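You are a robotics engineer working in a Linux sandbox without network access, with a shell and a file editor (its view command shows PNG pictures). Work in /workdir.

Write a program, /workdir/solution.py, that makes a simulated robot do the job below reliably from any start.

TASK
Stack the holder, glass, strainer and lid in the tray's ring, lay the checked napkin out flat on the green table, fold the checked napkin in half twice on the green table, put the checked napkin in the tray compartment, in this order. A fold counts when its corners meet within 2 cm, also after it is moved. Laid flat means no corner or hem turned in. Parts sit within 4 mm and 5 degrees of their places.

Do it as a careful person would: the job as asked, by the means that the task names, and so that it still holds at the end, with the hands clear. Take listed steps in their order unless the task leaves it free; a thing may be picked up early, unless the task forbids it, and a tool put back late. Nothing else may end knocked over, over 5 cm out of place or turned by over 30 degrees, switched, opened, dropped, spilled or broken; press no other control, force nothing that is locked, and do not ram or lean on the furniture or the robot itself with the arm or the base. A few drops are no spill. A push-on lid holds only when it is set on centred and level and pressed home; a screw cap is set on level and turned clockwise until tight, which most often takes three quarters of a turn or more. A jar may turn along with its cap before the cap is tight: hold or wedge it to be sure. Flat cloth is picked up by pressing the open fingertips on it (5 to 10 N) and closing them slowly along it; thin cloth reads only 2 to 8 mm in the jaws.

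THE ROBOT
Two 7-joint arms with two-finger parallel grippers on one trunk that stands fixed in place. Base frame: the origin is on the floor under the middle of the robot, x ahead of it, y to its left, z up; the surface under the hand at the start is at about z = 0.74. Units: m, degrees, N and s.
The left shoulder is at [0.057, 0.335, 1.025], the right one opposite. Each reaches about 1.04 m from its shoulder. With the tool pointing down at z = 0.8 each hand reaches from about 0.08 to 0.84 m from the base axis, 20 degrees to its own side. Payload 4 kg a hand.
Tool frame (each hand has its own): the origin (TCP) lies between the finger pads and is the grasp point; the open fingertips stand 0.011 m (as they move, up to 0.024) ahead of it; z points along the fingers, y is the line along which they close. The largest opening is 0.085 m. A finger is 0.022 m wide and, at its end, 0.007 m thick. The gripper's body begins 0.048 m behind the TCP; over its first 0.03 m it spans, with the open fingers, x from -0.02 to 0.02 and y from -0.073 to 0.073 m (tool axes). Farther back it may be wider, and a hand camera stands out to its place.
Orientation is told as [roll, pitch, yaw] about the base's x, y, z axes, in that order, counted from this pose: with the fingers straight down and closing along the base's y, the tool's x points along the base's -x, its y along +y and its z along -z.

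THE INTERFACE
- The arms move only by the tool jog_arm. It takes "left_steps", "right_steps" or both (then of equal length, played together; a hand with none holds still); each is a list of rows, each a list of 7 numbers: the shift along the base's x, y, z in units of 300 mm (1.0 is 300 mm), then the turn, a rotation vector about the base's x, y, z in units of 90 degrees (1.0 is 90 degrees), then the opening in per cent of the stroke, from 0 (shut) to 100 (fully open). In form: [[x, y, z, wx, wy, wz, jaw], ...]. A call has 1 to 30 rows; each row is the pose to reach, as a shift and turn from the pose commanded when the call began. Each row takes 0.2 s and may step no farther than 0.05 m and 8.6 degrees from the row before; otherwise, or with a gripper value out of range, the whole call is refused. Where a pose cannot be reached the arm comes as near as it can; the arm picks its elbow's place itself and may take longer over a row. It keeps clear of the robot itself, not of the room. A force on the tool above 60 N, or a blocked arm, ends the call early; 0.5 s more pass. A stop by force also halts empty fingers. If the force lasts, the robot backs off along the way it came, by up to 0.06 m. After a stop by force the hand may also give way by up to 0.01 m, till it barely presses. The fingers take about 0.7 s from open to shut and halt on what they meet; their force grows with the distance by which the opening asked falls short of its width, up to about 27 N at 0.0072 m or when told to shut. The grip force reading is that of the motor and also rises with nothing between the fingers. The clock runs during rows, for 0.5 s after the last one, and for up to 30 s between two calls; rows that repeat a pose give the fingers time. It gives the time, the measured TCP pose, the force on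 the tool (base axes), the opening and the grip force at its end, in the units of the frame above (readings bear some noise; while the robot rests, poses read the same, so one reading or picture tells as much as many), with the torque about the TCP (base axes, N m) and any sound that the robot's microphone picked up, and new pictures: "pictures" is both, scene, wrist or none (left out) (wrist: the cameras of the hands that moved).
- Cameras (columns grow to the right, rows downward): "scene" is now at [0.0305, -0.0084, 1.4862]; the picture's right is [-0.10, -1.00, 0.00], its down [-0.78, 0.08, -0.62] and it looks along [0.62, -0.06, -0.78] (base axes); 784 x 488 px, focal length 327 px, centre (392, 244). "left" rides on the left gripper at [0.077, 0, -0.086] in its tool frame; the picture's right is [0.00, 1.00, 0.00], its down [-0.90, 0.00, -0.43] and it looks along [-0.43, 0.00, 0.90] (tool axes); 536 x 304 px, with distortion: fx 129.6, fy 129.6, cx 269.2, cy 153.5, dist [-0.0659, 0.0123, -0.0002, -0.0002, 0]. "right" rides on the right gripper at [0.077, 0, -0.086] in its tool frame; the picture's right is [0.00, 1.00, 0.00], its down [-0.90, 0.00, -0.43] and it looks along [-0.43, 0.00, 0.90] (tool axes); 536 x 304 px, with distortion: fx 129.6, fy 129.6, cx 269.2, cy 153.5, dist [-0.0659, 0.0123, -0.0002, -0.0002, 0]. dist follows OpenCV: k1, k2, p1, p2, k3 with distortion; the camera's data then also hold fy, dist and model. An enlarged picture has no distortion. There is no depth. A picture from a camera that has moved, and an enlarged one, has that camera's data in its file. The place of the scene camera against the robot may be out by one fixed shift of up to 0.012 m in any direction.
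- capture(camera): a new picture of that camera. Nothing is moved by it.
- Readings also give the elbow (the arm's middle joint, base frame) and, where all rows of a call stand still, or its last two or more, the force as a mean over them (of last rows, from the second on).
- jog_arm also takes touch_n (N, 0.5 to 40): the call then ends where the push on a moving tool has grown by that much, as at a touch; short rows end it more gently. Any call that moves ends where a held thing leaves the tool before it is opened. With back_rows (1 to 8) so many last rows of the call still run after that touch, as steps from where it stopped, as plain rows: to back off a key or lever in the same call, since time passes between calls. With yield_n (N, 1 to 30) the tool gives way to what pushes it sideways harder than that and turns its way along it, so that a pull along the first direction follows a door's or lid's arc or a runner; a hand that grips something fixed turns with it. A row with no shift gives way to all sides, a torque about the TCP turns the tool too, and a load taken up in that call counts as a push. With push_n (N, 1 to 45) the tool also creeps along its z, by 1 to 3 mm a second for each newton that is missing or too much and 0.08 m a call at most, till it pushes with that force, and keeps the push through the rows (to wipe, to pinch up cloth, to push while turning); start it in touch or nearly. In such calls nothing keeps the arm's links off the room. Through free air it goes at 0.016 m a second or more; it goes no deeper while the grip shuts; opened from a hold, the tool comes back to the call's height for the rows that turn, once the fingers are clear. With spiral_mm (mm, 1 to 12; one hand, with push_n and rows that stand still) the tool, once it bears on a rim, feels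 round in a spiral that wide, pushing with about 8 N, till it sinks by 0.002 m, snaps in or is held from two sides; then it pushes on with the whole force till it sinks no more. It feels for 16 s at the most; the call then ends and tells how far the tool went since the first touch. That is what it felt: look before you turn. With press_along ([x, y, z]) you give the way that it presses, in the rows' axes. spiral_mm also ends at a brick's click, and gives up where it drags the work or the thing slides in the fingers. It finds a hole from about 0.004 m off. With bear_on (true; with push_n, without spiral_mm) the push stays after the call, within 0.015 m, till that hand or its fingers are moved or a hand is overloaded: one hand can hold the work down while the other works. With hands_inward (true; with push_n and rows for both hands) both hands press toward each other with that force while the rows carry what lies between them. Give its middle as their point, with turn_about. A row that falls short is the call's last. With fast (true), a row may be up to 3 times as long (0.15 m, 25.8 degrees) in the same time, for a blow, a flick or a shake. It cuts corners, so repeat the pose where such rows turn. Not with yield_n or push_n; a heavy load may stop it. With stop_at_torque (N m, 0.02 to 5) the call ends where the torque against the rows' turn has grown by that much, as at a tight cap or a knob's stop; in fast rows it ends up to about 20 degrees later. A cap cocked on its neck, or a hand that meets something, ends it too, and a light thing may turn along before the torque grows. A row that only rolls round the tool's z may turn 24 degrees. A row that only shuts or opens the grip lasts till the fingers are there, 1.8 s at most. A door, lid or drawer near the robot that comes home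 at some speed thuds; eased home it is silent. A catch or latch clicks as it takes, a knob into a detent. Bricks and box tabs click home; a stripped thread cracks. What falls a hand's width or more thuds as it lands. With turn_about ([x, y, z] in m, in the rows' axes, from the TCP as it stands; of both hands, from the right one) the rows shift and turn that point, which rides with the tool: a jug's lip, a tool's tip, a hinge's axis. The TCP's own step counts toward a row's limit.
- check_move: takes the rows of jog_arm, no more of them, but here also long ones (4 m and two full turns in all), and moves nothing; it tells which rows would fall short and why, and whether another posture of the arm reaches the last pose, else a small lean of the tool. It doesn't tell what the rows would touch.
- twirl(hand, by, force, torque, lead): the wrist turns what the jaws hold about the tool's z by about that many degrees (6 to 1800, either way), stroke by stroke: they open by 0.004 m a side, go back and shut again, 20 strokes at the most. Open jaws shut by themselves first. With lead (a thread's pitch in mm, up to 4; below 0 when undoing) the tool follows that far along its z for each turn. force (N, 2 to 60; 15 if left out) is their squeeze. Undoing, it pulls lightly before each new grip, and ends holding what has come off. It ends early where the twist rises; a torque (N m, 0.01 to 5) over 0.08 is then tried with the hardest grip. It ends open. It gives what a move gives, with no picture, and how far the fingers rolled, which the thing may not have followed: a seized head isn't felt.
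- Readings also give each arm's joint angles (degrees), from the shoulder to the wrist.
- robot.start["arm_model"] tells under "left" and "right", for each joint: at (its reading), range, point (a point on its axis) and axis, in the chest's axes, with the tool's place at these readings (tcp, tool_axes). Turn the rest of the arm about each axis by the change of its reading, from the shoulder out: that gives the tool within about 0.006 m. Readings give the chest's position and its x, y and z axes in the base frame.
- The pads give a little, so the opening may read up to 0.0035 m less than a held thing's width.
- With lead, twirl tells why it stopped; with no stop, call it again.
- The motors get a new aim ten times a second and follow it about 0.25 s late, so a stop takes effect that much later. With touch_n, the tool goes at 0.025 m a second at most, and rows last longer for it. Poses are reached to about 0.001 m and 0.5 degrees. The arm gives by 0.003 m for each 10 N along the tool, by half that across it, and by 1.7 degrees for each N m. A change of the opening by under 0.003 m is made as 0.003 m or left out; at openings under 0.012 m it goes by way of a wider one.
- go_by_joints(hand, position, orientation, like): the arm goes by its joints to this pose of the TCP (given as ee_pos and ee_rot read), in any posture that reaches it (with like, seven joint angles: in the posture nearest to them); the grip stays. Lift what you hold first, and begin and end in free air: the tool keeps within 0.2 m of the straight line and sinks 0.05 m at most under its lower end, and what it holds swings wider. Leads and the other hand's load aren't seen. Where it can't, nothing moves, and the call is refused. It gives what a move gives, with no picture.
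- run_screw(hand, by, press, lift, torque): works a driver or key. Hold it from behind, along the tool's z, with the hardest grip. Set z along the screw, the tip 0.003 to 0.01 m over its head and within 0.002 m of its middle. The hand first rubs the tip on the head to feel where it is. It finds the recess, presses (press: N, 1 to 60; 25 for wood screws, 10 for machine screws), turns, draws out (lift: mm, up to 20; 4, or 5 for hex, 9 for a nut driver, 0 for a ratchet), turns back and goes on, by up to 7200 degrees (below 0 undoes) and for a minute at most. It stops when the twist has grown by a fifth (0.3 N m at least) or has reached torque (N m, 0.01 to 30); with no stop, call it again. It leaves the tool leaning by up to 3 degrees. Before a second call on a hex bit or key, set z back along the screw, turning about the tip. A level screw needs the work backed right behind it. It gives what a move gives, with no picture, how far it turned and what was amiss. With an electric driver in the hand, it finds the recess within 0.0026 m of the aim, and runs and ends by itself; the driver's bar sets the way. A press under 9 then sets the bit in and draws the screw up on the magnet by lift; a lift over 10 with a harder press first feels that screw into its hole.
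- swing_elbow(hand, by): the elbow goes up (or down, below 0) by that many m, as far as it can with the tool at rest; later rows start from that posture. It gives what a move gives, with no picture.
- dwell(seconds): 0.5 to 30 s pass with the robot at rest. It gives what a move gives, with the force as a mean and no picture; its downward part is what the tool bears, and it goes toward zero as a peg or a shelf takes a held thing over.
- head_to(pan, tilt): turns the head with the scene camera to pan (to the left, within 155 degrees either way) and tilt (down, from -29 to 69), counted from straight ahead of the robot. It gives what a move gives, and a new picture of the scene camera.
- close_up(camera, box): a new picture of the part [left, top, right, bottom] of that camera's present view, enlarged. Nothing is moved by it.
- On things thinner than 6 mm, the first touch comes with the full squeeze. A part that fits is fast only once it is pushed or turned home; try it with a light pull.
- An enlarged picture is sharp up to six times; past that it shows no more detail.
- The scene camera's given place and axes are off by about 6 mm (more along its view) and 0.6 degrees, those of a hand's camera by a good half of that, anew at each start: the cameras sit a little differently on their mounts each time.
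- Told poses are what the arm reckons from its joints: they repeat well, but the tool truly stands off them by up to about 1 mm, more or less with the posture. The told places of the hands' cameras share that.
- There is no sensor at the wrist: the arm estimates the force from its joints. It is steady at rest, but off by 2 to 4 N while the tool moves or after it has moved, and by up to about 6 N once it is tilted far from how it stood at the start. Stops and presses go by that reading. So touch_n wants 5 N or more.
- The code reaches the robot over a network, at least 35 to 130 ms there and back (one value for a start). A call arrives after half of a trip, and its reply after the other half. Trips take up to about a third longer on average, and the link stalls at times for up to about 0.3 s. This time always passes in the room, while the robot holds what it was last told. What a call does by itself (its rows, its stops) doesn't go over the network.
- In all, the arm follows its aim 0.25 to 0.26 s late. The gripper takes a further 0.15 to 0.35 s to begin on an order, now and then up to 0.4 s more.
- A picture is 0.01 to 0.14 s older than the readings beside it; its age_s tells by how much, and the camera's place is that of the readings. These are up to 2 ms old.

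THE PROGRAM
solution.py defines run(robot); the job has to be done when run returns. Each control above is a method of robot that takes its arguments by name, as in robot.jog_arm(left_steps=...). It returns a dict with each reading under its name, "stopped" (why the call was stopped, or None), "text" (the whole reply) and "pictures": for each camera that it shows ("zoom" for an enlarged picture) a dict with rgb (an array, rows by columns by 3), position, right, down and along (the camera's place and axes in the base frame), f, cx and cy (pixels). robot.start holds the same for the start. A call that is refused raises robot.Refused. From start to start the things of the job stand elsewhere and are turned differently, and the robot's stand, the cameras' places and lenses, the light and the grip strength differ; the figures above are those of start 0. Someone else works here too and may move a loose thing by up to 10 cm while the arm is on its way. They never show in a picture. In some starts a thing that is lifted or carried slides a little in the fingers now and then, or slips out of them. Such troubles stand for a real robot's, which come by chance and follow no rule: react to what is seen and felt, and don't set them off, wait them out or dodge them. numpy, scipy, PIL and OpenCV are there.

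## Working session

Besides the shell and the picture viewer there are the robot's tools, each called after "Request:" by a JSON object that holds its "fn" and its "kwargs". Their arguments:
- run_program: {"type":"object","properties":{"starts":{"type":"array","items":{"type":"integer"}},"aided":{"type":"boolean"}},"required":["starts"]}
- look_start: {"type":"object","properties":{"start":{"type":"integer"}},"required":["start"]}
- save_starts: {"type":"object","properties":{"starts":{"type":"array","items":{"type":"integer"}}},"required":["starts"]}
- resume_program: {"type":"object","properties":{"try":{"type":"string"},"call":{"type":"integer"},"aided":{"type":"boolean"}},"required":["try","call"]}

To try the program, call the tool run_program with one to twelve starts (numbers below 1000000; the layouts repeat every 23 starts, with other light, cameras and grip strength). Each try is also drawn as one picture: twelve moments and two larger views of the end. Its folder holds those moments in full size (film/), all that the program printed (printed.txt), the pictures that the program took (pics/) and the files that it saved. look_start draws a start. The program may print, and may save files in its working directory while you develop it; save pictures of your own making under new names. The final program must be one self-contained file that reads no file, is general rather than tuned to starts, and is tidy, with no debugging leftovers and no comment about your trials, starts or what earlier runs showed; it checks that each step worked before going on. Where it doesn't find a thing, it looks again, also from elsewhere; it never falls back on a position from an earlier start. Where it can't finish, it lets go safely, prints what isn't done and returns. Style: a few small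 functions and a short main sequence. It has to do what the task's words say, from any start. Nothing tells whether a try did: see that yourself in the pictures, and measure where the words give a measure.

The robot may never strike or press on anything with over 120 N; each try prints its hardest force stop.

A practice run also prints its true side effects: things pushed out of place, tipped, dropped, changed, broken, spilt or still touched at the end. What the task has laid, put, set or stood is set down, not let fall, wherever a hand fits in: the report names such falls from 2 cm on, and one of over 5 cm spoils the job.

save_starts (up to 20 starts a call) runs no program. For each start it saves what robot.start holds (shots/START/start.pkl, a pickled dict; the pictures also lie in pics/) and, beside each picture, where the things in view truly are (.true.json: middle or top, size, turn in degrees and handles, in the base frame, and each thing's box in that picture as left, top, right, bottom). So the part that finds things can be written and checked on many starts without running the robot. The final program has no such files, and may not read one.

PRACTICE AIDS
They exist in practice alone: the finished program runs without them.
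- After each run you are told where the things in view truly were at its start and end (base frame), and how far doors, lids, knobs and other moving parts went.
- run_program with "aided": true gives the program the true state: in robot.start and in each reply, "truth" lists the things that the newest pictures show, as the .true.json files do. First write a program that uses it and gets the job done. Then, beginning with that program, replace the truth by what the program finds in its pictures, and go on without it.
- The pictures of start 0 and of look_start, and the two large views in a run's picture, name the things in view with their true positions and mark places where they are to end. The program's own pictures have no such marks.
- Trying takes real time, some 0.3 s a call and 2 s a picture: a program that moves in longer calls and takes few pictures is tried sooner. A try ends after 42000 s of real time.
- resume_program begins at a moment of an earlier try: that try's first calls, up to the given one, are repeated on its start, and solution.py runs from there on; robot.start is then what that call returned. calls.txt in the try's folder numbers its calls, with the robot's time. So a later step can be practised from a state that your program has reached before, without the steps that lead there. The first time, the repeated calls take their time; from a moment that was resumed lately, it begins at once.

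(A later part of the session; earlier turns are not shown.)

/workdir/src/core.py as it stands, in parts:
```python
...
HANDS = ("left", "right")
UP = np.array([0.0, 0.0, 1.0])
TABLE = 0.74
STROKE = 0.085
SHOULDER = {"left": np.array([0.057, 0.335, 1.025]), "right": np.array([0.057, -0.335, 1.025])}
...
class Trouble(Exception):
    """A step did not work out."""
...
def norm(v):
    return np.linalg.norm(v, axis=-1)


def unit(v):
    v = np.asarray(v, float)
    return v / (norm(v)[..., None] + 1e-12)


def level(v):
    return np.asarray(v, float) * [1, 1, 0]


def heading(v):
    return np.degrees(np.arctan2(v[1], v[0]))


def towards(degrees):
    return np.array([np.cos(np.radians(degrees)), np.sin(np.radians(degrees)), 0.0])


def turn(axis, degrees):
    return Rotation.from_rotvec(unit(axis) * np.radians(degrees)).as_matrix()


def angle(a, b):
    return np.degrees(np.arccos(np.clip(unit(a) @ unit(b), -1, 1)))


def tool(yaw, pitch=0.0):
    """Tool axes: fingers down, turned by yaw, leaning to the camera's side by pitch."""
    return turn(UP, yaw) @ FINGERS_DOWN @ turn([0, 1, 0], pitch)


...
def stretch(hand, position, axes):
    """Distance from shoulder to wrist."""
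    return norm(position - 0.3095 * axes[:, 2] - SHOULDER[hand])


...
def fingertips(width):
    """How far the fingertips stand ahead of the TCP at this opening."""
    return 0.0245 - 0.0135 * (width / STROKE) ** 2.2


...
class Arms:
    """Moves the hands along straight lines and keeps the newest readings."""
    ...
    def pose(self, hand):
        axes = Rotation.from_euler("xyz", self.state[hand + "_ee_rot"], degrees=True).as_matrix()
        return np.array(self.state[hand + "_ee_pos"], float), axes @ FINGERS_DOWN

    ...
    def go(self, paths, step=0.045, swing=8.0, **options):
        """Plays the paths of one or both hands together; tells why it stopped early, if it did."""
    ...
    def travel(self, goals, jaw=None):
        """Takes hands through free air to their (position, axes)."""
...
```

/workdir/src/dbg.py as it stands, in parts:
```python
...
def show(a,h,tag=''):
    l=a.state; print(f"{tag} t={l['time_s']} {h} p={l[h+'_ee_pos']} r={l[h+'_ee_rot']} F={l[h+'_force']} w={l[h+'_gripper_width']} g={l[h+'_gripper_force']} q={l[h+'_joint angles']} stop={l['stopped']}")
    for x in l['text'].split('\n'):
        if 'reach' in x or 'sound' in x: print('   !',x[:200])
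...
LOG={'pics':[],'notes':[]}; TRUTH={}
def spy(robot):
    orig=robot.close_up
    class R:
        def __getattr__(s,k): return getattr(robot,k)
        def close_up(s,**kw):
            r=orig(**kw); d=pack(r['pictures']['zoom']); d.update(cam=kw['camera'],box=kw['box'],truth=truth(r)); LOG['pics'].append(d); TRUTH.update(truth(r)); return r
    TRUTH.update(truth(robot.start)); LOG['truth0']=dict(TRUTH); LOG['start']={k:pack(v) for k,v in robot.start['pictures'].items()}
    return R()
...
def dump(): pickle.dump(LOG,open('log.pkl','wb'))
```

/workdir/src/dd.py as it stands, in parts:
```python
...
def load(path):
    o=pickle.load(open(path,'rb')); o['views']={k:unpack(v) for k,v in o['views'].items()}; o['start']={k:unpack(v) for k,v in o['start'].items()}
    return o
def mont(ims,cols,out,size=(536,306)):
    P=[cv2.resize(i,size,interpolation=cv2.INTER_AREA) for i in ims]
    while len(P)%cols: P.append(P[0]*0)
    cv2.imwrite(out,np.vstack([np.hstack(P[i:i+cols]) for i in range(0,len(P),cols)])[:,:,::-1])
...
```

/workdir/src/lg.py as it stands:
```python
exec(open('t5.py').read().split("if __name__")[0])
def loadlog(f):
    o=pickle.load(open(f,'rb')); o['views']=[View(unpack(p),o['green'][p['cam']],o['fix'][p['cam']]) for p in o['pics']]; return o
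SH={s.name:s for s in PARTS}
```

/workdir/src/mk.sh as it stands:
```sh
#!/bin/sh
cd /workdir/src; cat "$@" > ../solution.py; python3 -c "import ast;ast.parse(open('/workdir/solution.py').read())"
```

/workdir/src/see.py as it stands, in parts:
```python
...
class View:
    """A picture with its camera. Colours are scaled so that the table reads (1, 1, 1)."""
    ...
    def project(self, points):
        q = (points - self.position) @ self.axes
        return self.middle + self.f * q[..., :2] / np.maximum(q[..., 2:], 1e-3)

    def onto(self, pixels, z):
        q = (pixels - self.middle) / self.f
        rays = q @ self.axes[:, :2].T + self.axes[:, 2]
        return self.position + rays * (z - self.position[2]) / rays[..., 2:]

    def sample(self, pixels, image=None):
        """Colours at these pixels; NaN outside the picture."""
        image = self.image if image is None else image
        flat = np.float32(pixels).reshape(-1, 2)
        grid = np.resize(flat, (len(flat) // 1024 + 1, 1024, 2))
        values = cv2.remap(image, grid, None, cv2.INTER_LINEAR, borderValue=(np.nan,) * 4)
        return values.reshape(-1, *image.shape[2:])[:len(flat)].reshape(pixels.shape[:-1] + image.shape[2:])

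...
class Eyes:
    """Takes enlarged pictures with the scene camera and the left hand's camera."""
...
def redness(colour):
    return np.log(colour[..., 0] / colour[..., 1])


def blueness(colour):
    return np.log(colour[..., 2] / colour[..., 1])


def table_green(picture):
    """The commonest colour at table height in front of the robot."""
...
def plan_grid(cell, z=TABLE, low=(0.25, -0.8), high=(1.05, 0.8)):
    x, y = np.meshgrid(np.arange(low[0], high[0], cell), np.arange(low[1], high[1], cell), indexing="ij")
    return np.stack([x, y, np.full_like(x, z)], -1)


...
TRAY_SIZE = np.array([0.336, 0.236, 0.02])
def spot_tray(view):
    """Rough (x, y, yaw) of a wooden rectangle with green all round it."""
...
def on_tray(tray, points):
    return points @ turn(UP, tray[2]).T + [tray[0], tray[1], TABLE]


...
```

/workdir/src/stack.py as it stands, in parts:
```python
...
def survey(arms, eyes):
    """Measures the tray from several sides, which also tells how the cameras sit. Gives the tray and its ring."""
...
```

View /tmp/a.png

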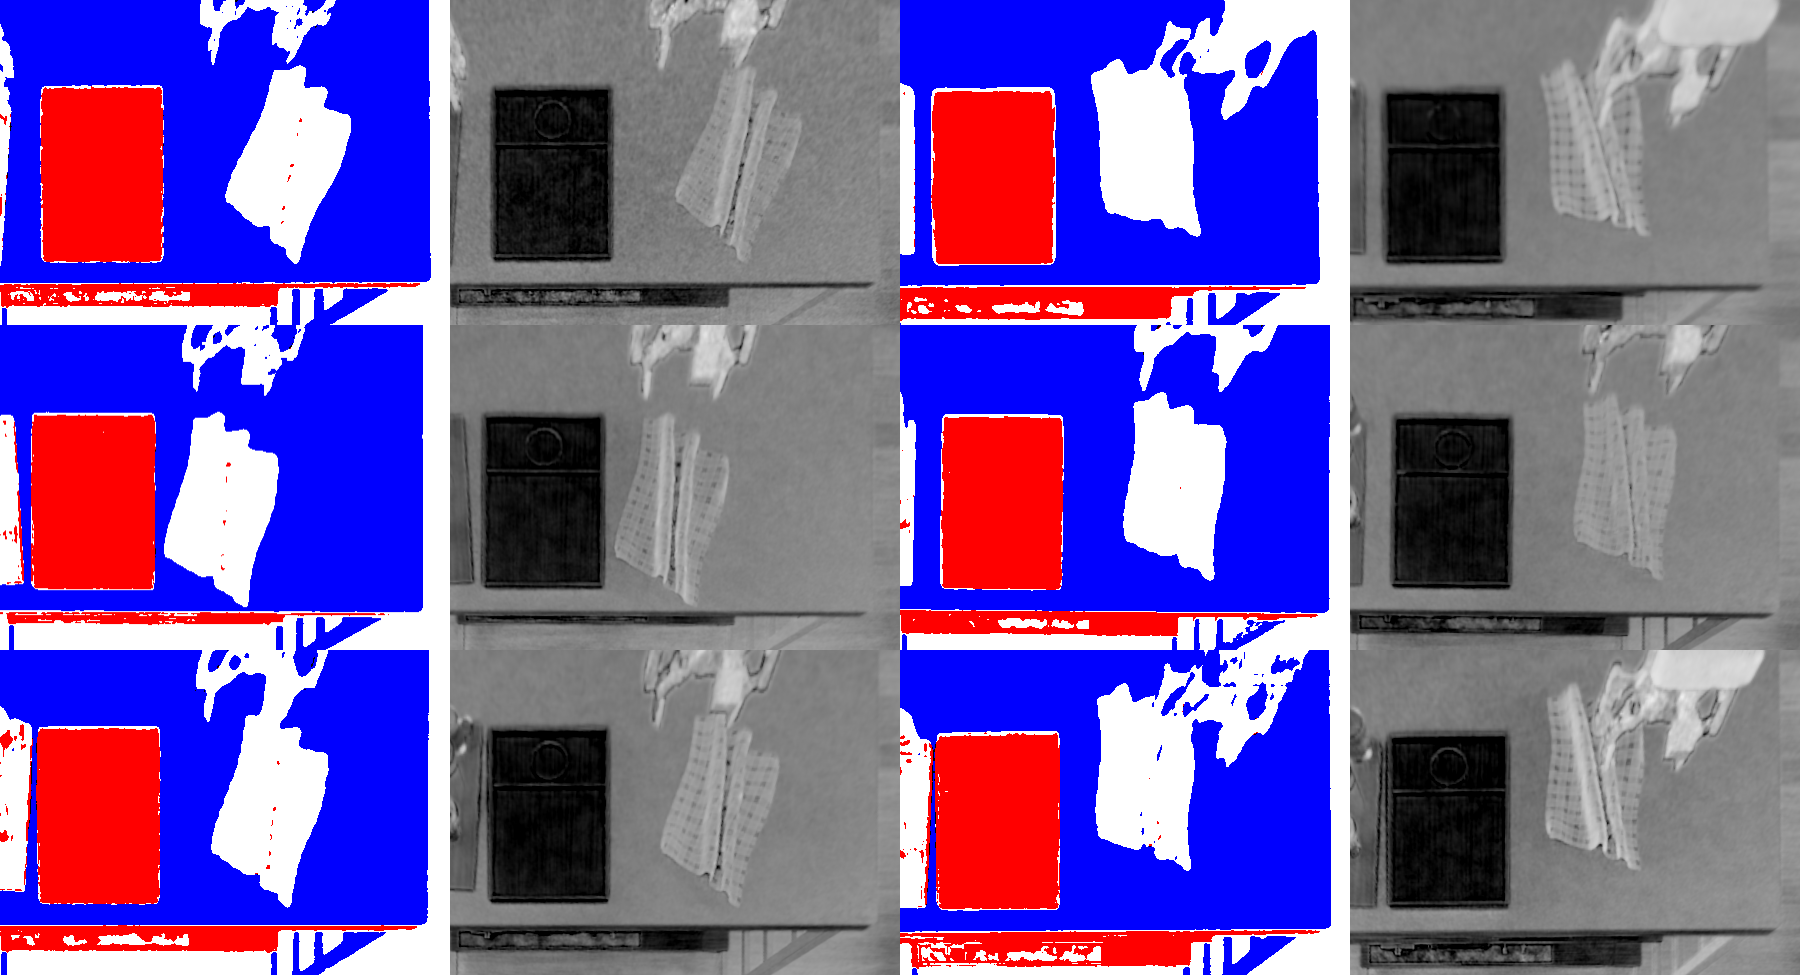

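```bash
cd /workdir/src; cat > napkin.py <<'E'


# ---------------------------------------------------------------- seeing the napkin

SIDE = 0.318
CHECK = 0.0291


def leftward(way):
    return np.cross(UP, way)


class Napkin:
    """The napkin's outline, with its corners in the order near left, near right, far right, far left."""

    def __init__(self, view, outline):
        self.view, self.outline = view, outline
        self.area = cv2.contourArea(np.float32(outline[:, :2]))
        hull = outline[cv2.convexHull(np.float32(outline[:, :2]), returnPoints=False)[:, 0]]
        quads = [widest_quad(hull, start) for start in range(0, 90, 15)]
        corners = max(quads, key=lambda quad: cv2.contourArea(np.float32(quad[:, :2])))
        self.centre = corners.mean(0)
        canon = np.array([towards(135 + 90 * k) for k in range(4)])
        orders = [np.roll(corners, k, 0) for k in range(4)]
        self.corners = max(orders, key=lambda c: (unit(c - self.centre) * canon).sum() - 8 * max(0, 0.24 - norm(c[1] - c[2])))
        self.sides = norm(np.roll(self.corners, -1, 0) - self.corners)

    def inset(self, k, depth=0.02):
        return inset(self.corners, k, depth)

    def span(self, point, way):
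        """Where the line through point along way enters and leaves the cloth."""
        near = self.outline[np.abs((self.outline - point) @ leftward(way)) < 0.012]
        along = (near - point) @ way
        middle = (along.min() + along.max()) / 2
        return point + way * np.median(along[along < middle]), point + way * np.median(along[along >= middle])

    def halfway(self, k):
        """The point that halves the cloth along the side from corner k, read off the checks so that ripples count."""
        a, b = self.corners[k], self.corners[(k + 1) % 4]
        way, t = unit(b - a), np.arange(0, norm(b - a), 0.001)
        band = a + t[:, None, None] * way + np.arange(0.008, 0.008 + CHECK, 0.002)[:, None] * leftward(way)
        stripes = redness(self.view.sample(self.view.project(band))).mean(1)
        wave = (stripes - stripes.mean()) * np.exp(-2j * np.pi * t / CHECK) * np.clip(np.minimum(t, t[-1] - t) / 0.008, 0, 1)
        window = np.exp(-0.5 * (np.arange(-60, 61) / 20) ** 2)
        cloth = t + np.unwrap(np.angle(np.convolve(wave, window, "same"))) * CHECK / (2 * np.pi)
        return a + way * np.interp((cloth[0] + cloth[-1]) / 2, cloth, t)


def inset(corners, k, depth=0.02):
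    return corners[k] + depth * (unit(corners[(k + 1) % 4] - corners[k]) + unit(corners[k - 1] - corners[k]))


def widest_quad(hull, start):
    """Four points of the hull, anticlockwise, that enclose as much as any near them."""
    quad = np.array([hull[(hull @ towards(start + 90 * k)).argmax()] for k in range(4)])
    for k in list(range(4)) * 3:
        quad[k] = hull[(hull @ leftward(quad[k - 1] - quad[(k + 1) % 4])).argmax()]
    return quad


def spot_napkin(view, z=TABLE + 0.001):
    """The patch of red checks, if all of it is in view."""
    colour = view.image
    red = redness(colour)
    cloth = cv2.morphologyEx(np.uint8((red > 0.17) & (blueness(colour) > -0.14)), cv2.MORPH_OPEN, np.ones((5, 5)))
    checks = np.uint8((red > 0.75) & (cloth > 0))
    count, labels = cv2.connectedComponents(cloth)
    votes = np.bincount(labels[checks > 0], minlength=count)
    if votes.max() < 150:
        return None
    patch = np.uint8(labels == votes.argmax())
    pixels = max(cv2.findContours(patch, cv2.RETR_EXTERNAL, cv2.CHAIN_APPROX_NONE)[0], key=len)[:, 0]
    outline = view.onto(pixels, z)
    bare = cv2.distanceTransform(1 - checks, cv2.DIST_L2, 3)[patch > 0].max() * norm(outline[0] - view.position) / view.f
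    if pixels.min() < 2 or (pixels.max(0) > np.array(patch.shape[::-1]) - 3).any() or bare > 0.05:
        return None
    return Napkin(view, outline)


def table_front(view, tray):
    """The x of the table's near edge to the right of the tray."""
    grid = plan_grid(0.002, TABLE, (0.15, tray[1] - 0.5), (tray[0], tray[1] - 0.15))
    green = np.abs(redness(view.sample(view.project(grid)))) < 0.12
    solid = cv2.erode(np.uint8(green), np.ones((9, 1)), anchor=(0, 0)).mean(1) > 0.6
    return grid[solid.argmax(), 0, 0]
E
cat > fold.py <<'E'


# ---------------------------------------------------------------- handling the napkin

TIP = fingertips(0)
HOVER = 0.92


def within_reach(hand, tip, axes):
    """These axes, leaning away from the shoulder as far as it takes to get the fingertips to tip."""
    hinge = -leftward(unit(level(tip - SHOULDER[hand])))
    for lean in range(0, 56):
        leaning = turn(hinge, lean) @ axes
        if stretch(hand, tip - TIP * leaning[:, 2], leaning) < 0.703:
            break
    return leaning


def touching(point, axes, jaw, height):
    """The pose that has the fingertips' lowest edge at this height over point."""
    width = jaw / 100 * STROKE
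    edge = fingertips(width) * axes[:, 2] - 0.011 * np.clip(axes[2, 0] / 0.04, -1, 1) * axes[:, 0]
    edge -= 0.007 * np.clip(axes[2, 1] / 0.1, -1, 1) * axes[:, 1]
    return level(point) + UP * height - edge, axes, jaw


def abreast(way, pitches):
    """Axes for two hands that stand side by side along way and close across it."""
    return {h: tool(heading(way) - 180, pitch) for h, pitch in zip(HANDS, pitches)}


class Folder:
    """Spreads, folds and puts away the napkin with both hands."""

    def __init__(self, arms, eyes, tray, stack):
        self.arms, self.eyes, self.tray, self.stack = arms, eyes, tray, stack
        self.front = table_front(eyes.look("scene"), tray)
        self.left = min(on_tray(tray, TRAY_SIZE * [i, j, 0] / 2)[1] for i in (-1, 1) for j in (-1, 1))
        self.middle = np.array([self.front + 0.24, self.left - 0.21, TABLE])

    def tips(self, hand):
        position, axes = self.arms.pose(hand)
        return position + TIP * axes[:, 2]

    def stand_back(self):
        """Takes both hands up and out of the scene camera's way."""
        low = {h: [(self.arms.pose(h)[0] + UP * (HOVER - self.tips(h)[2]),)] for h in HANDS if self.tips(h)[2] < HOVER - 0.01}
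        self.arms.go(low)
        self.arms.travel({"left": (np.array([self.front + 0.1, max(0.1, self.left + 0.1), 0.96]), tool(-255)),
                          "right": (np.array([self.front + 0.12, self.left - 0.42, 0.96]), tool(-255))})

    def look(self, tag=''):
        self.stand_back()
        for half in (0.22, 0.34):
            view = self.eyes.look("scene", self.middle, half)
            napkin = spot_napkin(view)
            if napkin:
                seen(tag, napkin, self)
                return napkin
        raise Trouble("the napkin is not to be seen")

    def press_on(self, holds, jaw, force):
        """Sets the fingertips of both hands on the cloth; gives the options that keep them pressed there."""
        arms = self.arms
        arms.travel({h: touching(*hold, jaw, HOVER)[:2] for h, hold in holds.items()}, jaw=jaw)
        arms.go({h: [touching(*hold, jaw, 0.785)] for h, hold in holds.items()})
        offset = max(arms.state[h + "_force"][2] for h in holds)
        for h in holds: show(arms, h, 'hover')
        arms.go({h: [touching(*hold, jaw, TABLE + 0.004)] for h, hold in holds.items()}, step=0.021)
        return dict(push_n=force + max(0.0, offset), press_along=[0, 0, -1])

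    def drag(self, starts, ends):
        """Presses two points of the cloth with shut fingertips and slides them over the table."""
        arms = self.arms
        way = towards(np.clip(heading(starts[1] - starts[0]), -115, -65))
        close = norm(starts[1] - starts[0]) < 0.22
        holds = {}
        for (h, axes), a, b in zip(abreast(way, (18, -12) if close else (6, -6)).items(), starts, ends):
            holds[h] = a, within_reach(h, max(a, b, key=lambda p: norm(p - SHOULDER[h])), axes)
        pressing = self.press_on(holds, 0, 6)
        arms.go({h: [()] * 3 for h in HANDS}, **pressing)
        for h in holds: show(arms, h, 'pressed')
        arms.go({h: [(arms.pose(h)[0] + level(b - a),)] for h, a, b in zip(HANDS, starts, ends)}, step=0.015, **pressing)
        for h in holds: show(arms, h, 'dragged')

    def spread(self):
        """Pulls the napkin out into a square beside the tray."""
        square = np.array([[0, 0, 0], [0, -SIDE, 0], [SIDE, -SIDE, 0], [SIDE, 0, 0]]) + [self.front + 0.025, self.left - 0.04, TABLE]
        pull = np.array([0, 0.001, 0])
        napkin = self.look('start')
        self.drag([napkin.inset(0), napkin.inset(1)], [inset(square, 0) + pull, inset(square, 1) - pull])
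        napkin = self.look('near')
        self.drag([napkin.inset(3), napkin.inset(2)], [inset(square, 3) + pull + [0.015, 0, 0], inset(square, 2) - pull + [0.015, 0, 0]])
        napkin = self.look('far')
        way = unit(napkin.corners[[1, 2]].mean(0) - napkin.corners[[0, 3]].mean(0))
        a, b = napkin.span(napkin.centre, way)
        slack = SIDE - norm(b - a)
        print('slack', slack)
        if slack > 0.008:
            self.drag([a + 0.02 * way, b - 0.02 * way], [a + (0.02 - slack / 2) * way, b - (0.02 - slack / 2) * way])
            napkin = self.look('middle')
        return napkin
E
cat >> dbg.py <<'E'
def seen(tag,n,f):
    t=TRUTH.get('checked napkin'); c=np.array(t['own_corners']); LOG['fix']=f.eyes.fix; LOG['green']=f.eyes.green
    LOG['notes'].append(dict(tag=tag,name='napkin',n=len(LOG['pics']),corners=n.corners,truth=t))
    e=[(q-c[norm(c-q).argmin()])[:2]*1000 for q in n.corners]
    print(f"{f.arms.state['time_s']} {tag} true {c[:,:2].tolist()} sides {np.round(norm(c-np.roll(c,-1,0))*1000)} diag {np.round(norm(c[:2]-c[2:])*1000)} top {t['top_z']} open {t['lies_open']}\n      seen sides {np.round(n.sides*1000)} area {n.area/SIDE**2:.3f} err {np.round(e).tolist()}")
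def peek(f,tag):
    v=f.eyes.look('scene',f.middle+[0,0.05,0.04],0.25); t=TRUTH.get('checked napkin'); c=np.array(t['own_corners'])
    LOG['notes'].append(dict(tag=tag,name='napkin',n=len(LOG['pics']),corners=None,truth=t))
    print(f"{f.arms.state['time_s']} {tag} true {c.tolist()} sides {np.round(norm(c-np.roll(c,-1,0))*1000)} diag {np.round(norm(c[:2]-c[2:])*1000)} top {t['top_z']} open {t['lies_open']}")
    return c
E
cat > x3.py <<'E'
def run(robot):
    t0=time.time(); robot=spy(robot); arms=Arms(robot); eyes=Eyes(robot,arms)
    try:
        tray,ring=survey(arms,eyes)
        f=Folder(arms,eyes,tray,[ring]); print('front',f.front,f.left,TRUTH['green table'])
        f.spread()
    except Trouble as e: print('TROUBLE',e)
    finally: dump(); print('real',time.time()-t0)
E
cat > /tmp/r.py <<'E'
exec(open('t5.py').read().split("if __name__")[0]); exec(open('napkin.py').read())
import json
def pic(f):
    d=json.load(open(f+'.json')); d['rgb']=cv2.imread(f+'.png')[:,:,::-1]; return d
g=table_green(pic('../runs/016_start3/pics/018_scene'))
for f in ('016_start3/pics/019_zoom','016_start3/pics/037_zoom','016_start3/pics/025_zoom'):
    v=View(pic('../runs/'+f),g); n=spot_napkin(v)
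    if n: print(n.corners+[0.0139,0.0026,0],n.sides,n.area,[n.halfway(k)-(n.corners[k]+n.corners[(k+1)%4])/2 for k in range(4)])
    else: print(None)
for s in range(23):
    st=pickle.load(open(f'../shots/{s}/start.pkl','rb')); p=st['pictures']['scene']
    T={t['name']:t for t in json.load(open(f'../shots/{s}/pics/000_scene.true.json'))['things']}
    v=View(p,table_green(p)); t=spot_tray(v); print(round(table_front(v,t)-t[0],3),end=' ')
E
python3 - < /tmp/r.py
```

```text
[[ 0.4182 -0.0397  0.741 ]
 [ 0.4033 -0.3487  0.741 ]
 [ 0.712  -0.3573  0.741 ]
 [ 0.7177 -0.0505  0.741 ]] [0.3094 0.3088 0.3068 0.2996] 0.09267322127706407 [array([0.    , 0.0007, 0.    ]), array([-0.004 ,  0.0001,  0.    ]), array([0.0001, 0.003 , 0.    ]), array([ 0.0015, -0.0001,  0.    ])]
[[ 0.4232 -0.073   0.741 ]
 [ 0.4098 -0.2164  0.741 ]
 [ 0.7191 -0.2218  0.741 ]
 [ 0.7315 -0.0739  0.741 ]] [0.1441 0.3093 0.1484 0.3083] 0.0481423232928635 [array([0.0001, 0.0015, 0.    ]), array([-0.0007,  0.    ,  0.    ]), array([0.0001, 0.0015, 0.    ]), array([ 0., -0.,  0.])]
None
-0.211 -0.217 -0.218 -0.21 -0.214 -0.206 -0.211 -0.21 -0.206 -0.208 -0.208 -0.207 -0.209 -0.21 -0.211 -0.209 -0.21 -0.208 -0.215 -0.21 -0.207 -0.207 -0.208 
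```

```bash
cd /workdir/src; ./mk.sh core.py see.py parts.py stack.py napkin.py fold.py dbg.py x3.py
```

```text
(no output)
```

Request:
{"fn": "run_program", "kwargs": {"starts": [25], "aided": true}}

```text
start 25: the program ran to its end; ended at 64 s after 40 calls; force stops 0; side effects: none; picture: runs/026_start25/film.png
truly, at the start (base frame, m): glass holder middle [0.749, 0.306, 0.781], turned 66.0 degrees; tea glass middle [0.658, 0.25, 0.795], turned -90.0 degrees; tea strainer middle [0.575, 0.25, 0.783], turned -90.0 degrees; strainer lid middle [0.496, 0.31, 0.763], turned -103.0 degrees; checked napkin middle [0.634, -0.294, 0.752], its own corners [[0.567, -0.177, 0.741], [0.437, -0.3, 0.741], [0.71, -0.409, 0.741], [0.832, -0.28, 0.741]], 56% lying open; green table top [0.765, -0.04, 0.74], turned -90.0 degrees; tray compartment top [0.578, 0.045, 0.746], turned -90.0 degrees; narrow board middle [0.63, 0.25, 0.746], turned -90.0 degrees; tea tray middle [0.63, 0.045, 0.75], turned -90.0 degrees
truly, at the end (base frame, m): glass holder middle [0.749, 0.306, 0.781], turned 66.0 degrees; tea glass middle [0.658, 0.25, 0.795], turned -90.0 degrees; tea strainer middle [0.575, 0.25, 0.783], turned -90.0 degrees; strainer lid middle [0.496, 0.31, 0.763], turned -103.0 degrees; checked napkin middle [0.621, -0.273, 0.741], its own corners [[0.471, -0.113, 0.741], [0.452, -0.42, 0.745], [0.767, -0.43, 0.741], [0.783, -0.12, 0.741]], 97% lying open; green table top [0.765, -0.04, 0.74], turned -90.0 degrees; tray compartment top [0.578, 0.045, 0.746], turned -90.0 degrees; tea tray middle [0.63, 0.045, 0.75], turned -90.0 degrees; narrow board middle [0.63, 0.25, 0.746], turned -90.0 degrees
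6 err [[0.0, -1.0], [3.0, -1.0], [18.0, -15.0], [1.0, -1.0]]
hover t=41.0 left p=[0.7353, -0.1502, 0.8112] r=[-21.1, 16.9, 81.0] F=[1.3, 0.5, 0.6] w=0.0 g=30.6 q=[27.9, 69.9, -19.3, 37.9, 15.2, 47.6, 57.6] stop=None
hover t=41.0 right p=[0.7196, -0.3929, 0.8112] r=[-1.9, -6.0, 85.2] F=[1.8, 1.5, -0.4] w=0.0 g=31.8 q=[-11.2, 59.9, -7.2, 52.6, 0.2, 66.1, -87.4] stop=None
pressed t=44.0 left p=[0.7369, -0.1473, 0.7672] r=[-21.4, 16.5, 80.9] F=[-0.1, -0.1, 3.7] w=0.0 g=30.4 q=[27.9, 72.9, -18.5, 39.4, 15.7, 43.0, 57.5] stop=None
pressed t=44.0 right p=[0.7205, -0.3919, 0.7658] r=[-2.1, -6.0, 85.7] F=[-0.5, -0.3, 5.5] w=0.0 g=32.0 q=[-11.5, 63.3, -8.3, 54.1, 1.5, 61.1, -87.2] stop=None
dragged t=45.4 left p=[0.7593, -0.1388, 0.7669] r=[-21.5, 16.8, 80.7] F=[-0.6, -2.3, 5.6] w=0.0 g=30.6 q=[26.8, 75.8, -19.7, 32.7, 15.1, 46.6, 60.8] stop=None
dragged t=45.4 right p=[0.7653, -0.4021, 0.7656] r=[-1.9, -6.0, 85.8] F=[-1.8, 2.6, 8.3] w=0.0 g=31.7 q=[-10.5, 71.6, -7.5, 34.6, 1.0, 72.5, -86.3] stop=None
50.6 far true [[0.471, -0.113], [0.452, -0.42], [0.765, -0.429], [0.782, -0.12]] sides [308. 313. 309. 311.] diag [432. 446.] top 0.75 open 0.96
      seen sides [308. 318. 309. 313.] area 0.943 err [[-0.0, -1.0], [3.0, -2.0], [8.0, -0.0], [1.0, -0.0]]
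slack 0.010694502402433359
hover t=55.4 left p=[0.6301, -0.1491, 0.8117] r=[-2.6, 8.2, 87.3] F=[-0.1, 0.2, -0.7] w=0.0 g=31.2 q=[35.2, 71.1, -12.7, 27.9, 7.1, 74.5, 52.4] stop=None
hover t=55.4 right p=[0.6152, -0.4, 0.8097] r=[-0.2, -6.1, 87.7] F=[0.1, -0.3, 1.7] w=0.0 g=32.0 q=[-15.1, 48.3, -8.1, 79.1, 0.0, 53.5, -82.6] stop=None
pressed t=58.3 left p=[0.6285, -0.1493, 0.7663] r=[-3.7, 8.5, 87.1] F=[-0.8, 1.7, 5.9] w=0.0 g=30.9 q=[34.9, 72.1, -12.4, 34.3, 7.6, 66.2, 52.0] stop=None
pressed t=58.3 right p=[0.6152, -0.4006, 0.7655] r=[-0.3, -6.0, 87.7] F=[-0.7, 2.0, 8.7] w=0.0 g=32.4 q=[-14.7, 52.2, -7.4, 80.6, -0.2, 48.1, -82.0] stop=None
dragged t=59.1 left p=[0.6284, -0.1457, 0.7662] r=[-3.7, 8.7, 87.0] F=[-0.2, -2.4, 5.9] w=0.0 g=30.7 q=[34.5, 71.5, -12.5, 35.9, 7.6, 65.1, 52.3] stop=None
dragged t=59.1 right p=[0.6159, -0.4046, 0.7656] r=[-0.4, -6.1, 87.8] F=[0.2, 2.9, 7.3] w=0.0 g=31.7 q=[-15.2, 52.2, -7.5, 80.4, -0.2, 48.1, -81.5] stop=None
63.8 middle true [[0.471, -0.113], [0.452, -0.42], [0.767, -0.43], [0.783, -0.12]] sides [308. 315. 310. 312.] diag [434. 447.] top 0.749 open 0.97
      seen sides [308. 319. 308. 314.] area 0.948 err [[-0.0, -2.0], [3.0, -2.0], [7.0, 1.0], [2.0, -1.0]]
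real 366.1084418296814
```

```bash
cd /workdir/src; head -c 2500 ../runs/026_start25/printed.txt; cat > n7.py <<'E'
exec(open('lg.py').read()); exec(open('napkin.py').read())
ims=[]
for f in sys.argv[1:]:
  o=loadlog(glob.glob(f'../runs/{f}*/log.pkl')[0])
  for n in o['notes']:
    if n['name']!='napkin': continue
    v=o['views'][n['n']-1]; im=(v.image*[100,120,100]).clip(0,255).astype(np.uint8).copy()
    for i,q in enumerate(n['truth']['own_corners']): u=v.project(np.array(q)).astype(int); cv2.circle(im,tuple(map(int,u)),3,(0,0,255),-1); cv2.putText(im,str(i),tuple(map(int,u+6)),0,.5,(0,0,255))
    if n['corners'] is not None:
        for q in n['corners']: cv2.circle(im,tuple(map(int,v.project(q))),5,(255,255,0),1)
    cv2.putText(im,f+' '+n['tag'],(5,22),0,.8,(255,255,255),2); ims.append(im)
ims=ims[-12:]
mont(ims,2 if len(ims)<=4 else 3,'/tmp/a.png',(784,488) if len(ims)<=4 else (600,374))
E
python3 n7.py 026
```

```text
tray [0.63   0.0448 0.1852] {'scene': array([-0.005 , -0.0017,  0.0057,  0.0089, -0.0046, -0.0068]), 'left': array([-0.0039,  0.0042, -0.0033, -0.003 ,  0.0012,  0.0024])} ring [0.74   0.0451 0.746 ] [0.7391 0.0442 0.746 ] 0.6821136
front 0.42400000000000027 -0.07377626945528323 {'name': 'green table', 'top': [0.765, -0.04, 0.74], 'size': [1.14, 0.68], 'yaw': -90.0}
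21.9 start true [[0.567, -0.177], [0.437, -0.3], [0.71, -0.409], [0.832, -0.28]] sides [179. 294. 178. 284.] diag [273. 396.] top 0.779 open 0.56
      seen sides [190. 305. 188. 284.] area 0.543 err [[5.0, 11.0], [1.0, -1.0], [6.0, -17.0], [0.0, 1.0]]
hover t=27.4 left p=[0.5749, -0.1924, 0.8108] r=[-2.0, 18.7, 64.0] F=[0.6, 0.9, -0.8] w=0.0 g=31.0 q=[30.8, 71.0, -29.1, 34.8, 10.3, 70.2, 73.2] stop=None
hover t=27.4 right p=[0.4729, -0.2894, 0.811] r=[0.1, -12.2, 64.9] F=[1.9, 1.0, -1.2] w=0.0 g=32.5 q=[-10.0, 32.5, -9.6, 116.5, -13.5, 27.3, -101.2] stop=None
pressed t=29.6 left p=[0.577, -0.191, 0.7672] r=[-2.3, 18.8, 64.4] F=[-0.3, 0.5, 5.7] w=0.0 g=30.8 q=[30.2, 73.6, -28.7, 37.5, 10.6, 64.9, 73.7] stop=None
pressed t=29.6 right p=[0.4734, -0.2897, 0.7664] r=[-0.1, -11.7, 65.0] F=[0.7, 1.0, 8.9] w=0.0 g=32.3 q=[-9.4, 38.6, -9.5, 117.7, -14.3, 20.0, -99.5] stop=None
dragged t=32.0 left p=[0.471, -0.1399, 0.767] r=[-2.7, 19.1, 64.3] F=[1.6, -3.9, 3.5] w=0.0 g=31.0 q=[25.2, 58.8, -29.4, 76.3, 10.7, 41.2, 67.9] stop=None
dragged t=32.0 right p=[0.4719, -0.4034, 0.7664] r=[0.1, -12.1, 65.4] F=[0.7, 8.1, 6.7] w=0.0 g=32.2 q=[-26.7, 40.1, -10.7, 113.8, -11.9, 25.8, -85.4] stop=None
35.7 near true [[0.448, -0.107], [0.434, -0.418], [0.717, -0.406], [0.759, -0.125]] sides [311. 283. 284. 312.] diag [402. 438.] top 0.764 open 0.9
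      seen sides [311. 299. 296. 312.] area 0.886 err [[0.0, -1.0], [3.0, -1.0], [18.0, -15.0], [1.0, -1.0]]
hover t=41.0 left p=[0.7353, -0.1502, 0.8112] r=[-21.1, 16.9, 81.0] F=[1.3, 0.5, 0.6] w=0.0 g=30.6 q=[27.9, 69.9, -19.3, 37.9, 15.2, 47.6, 57.6] stop=None
hover t=41.0 right p=[0.7196, -0.3929, 0.8112] r=[-1.9, -6.0, 85.2] F=[1.8, 1.5, -0.4] w=0.0 g=31.8 q=[-11.2, 59.9, -7.2, 52.6, 0.2, 66.1, -87.4] stop=None
pressed t=44.0 left p=[0.7369, -0.1473, 0.7672] r=[-21.4, 16.5, 80.9] F=[-0.1, -0.1, 3.7] w=0.0 g=30.4 q=[27.9, 72.9, -18.5, 39.4, 15.7, 43.0, 57.5] stop=None
pressed t=44.0 right p=[0.7205, -0.3919, 0.7658] r=[-2.1, -6.0, 85.7] F=[-0.5, -0.3, 5.5] w=0.0 g=32.0 q=[-11.5, 63.3, -8.3, 54.1, 1.5, 61.1, -87.2] stop=None
dragged t=45.4 left p=[0.7593, -0.1388, 0.7669]
```

View /tmp/a.png

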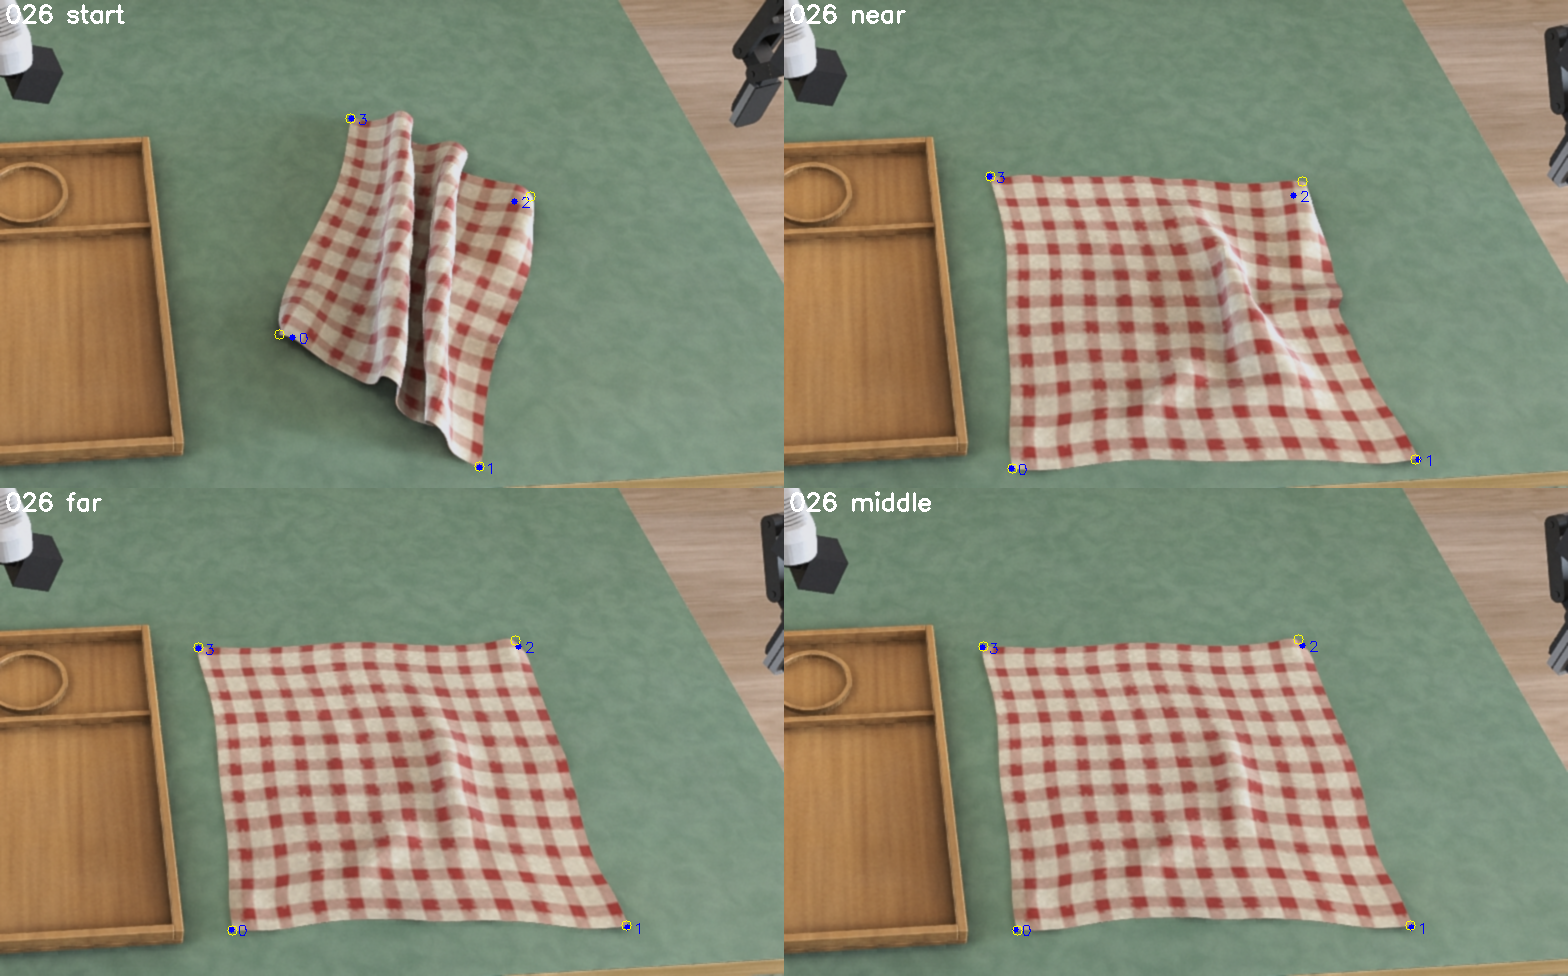

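```bash
cd /workdir/src; cat > n8.py <<'E'
exec(open('lg.py').read()); exec(open('napkin.py').read())
ims=[]
for a in sys.argv[1:]:
  f,tag=a.split(':'); o=loadlog(glob.glob(f'../runs/{f}*/log.pkl')[0])
  n=[n for n in o['notes'] if n['tag']==tag][-1]
  v=o['views'][n['n']-1]; c=np.array(n['truth']['own_corners']); m=np.array(n['truth']['centre'])[:2]; h=max(0.11,np.abs(c[:,:2]-m).max()+0.03); cell=h/400
  g=plan_grid(cell,0.741,m-h,m+h)[::-1,::-1]
  im=(np.nan_to_num(v.sample(v.project(g)))*[100,120,100]).clip(0,255).astype(np.uint8).copy()
  for i,q in enumerate(c):
        u=((m+h-q[:2])/cell)[::-1].astype(int); cv2.circle(im,tuple(map(int,u)),2,(0,0,255),-1); cv2.putText(im,str(i),tuple(map(int,u+8)),0,.5,(0,0,255))
  cv2.putText(im,a,(5,22),0,.8,(255,255,255),2); ims.append(im)
mont(ims,2 if len(ims)<=4 else 3,'/tmp/a.png',(800,800) if len(ims)<=2 else (600,600))
E
python3 n8.py 026:near 026:middle
```

```text
(no output)
```

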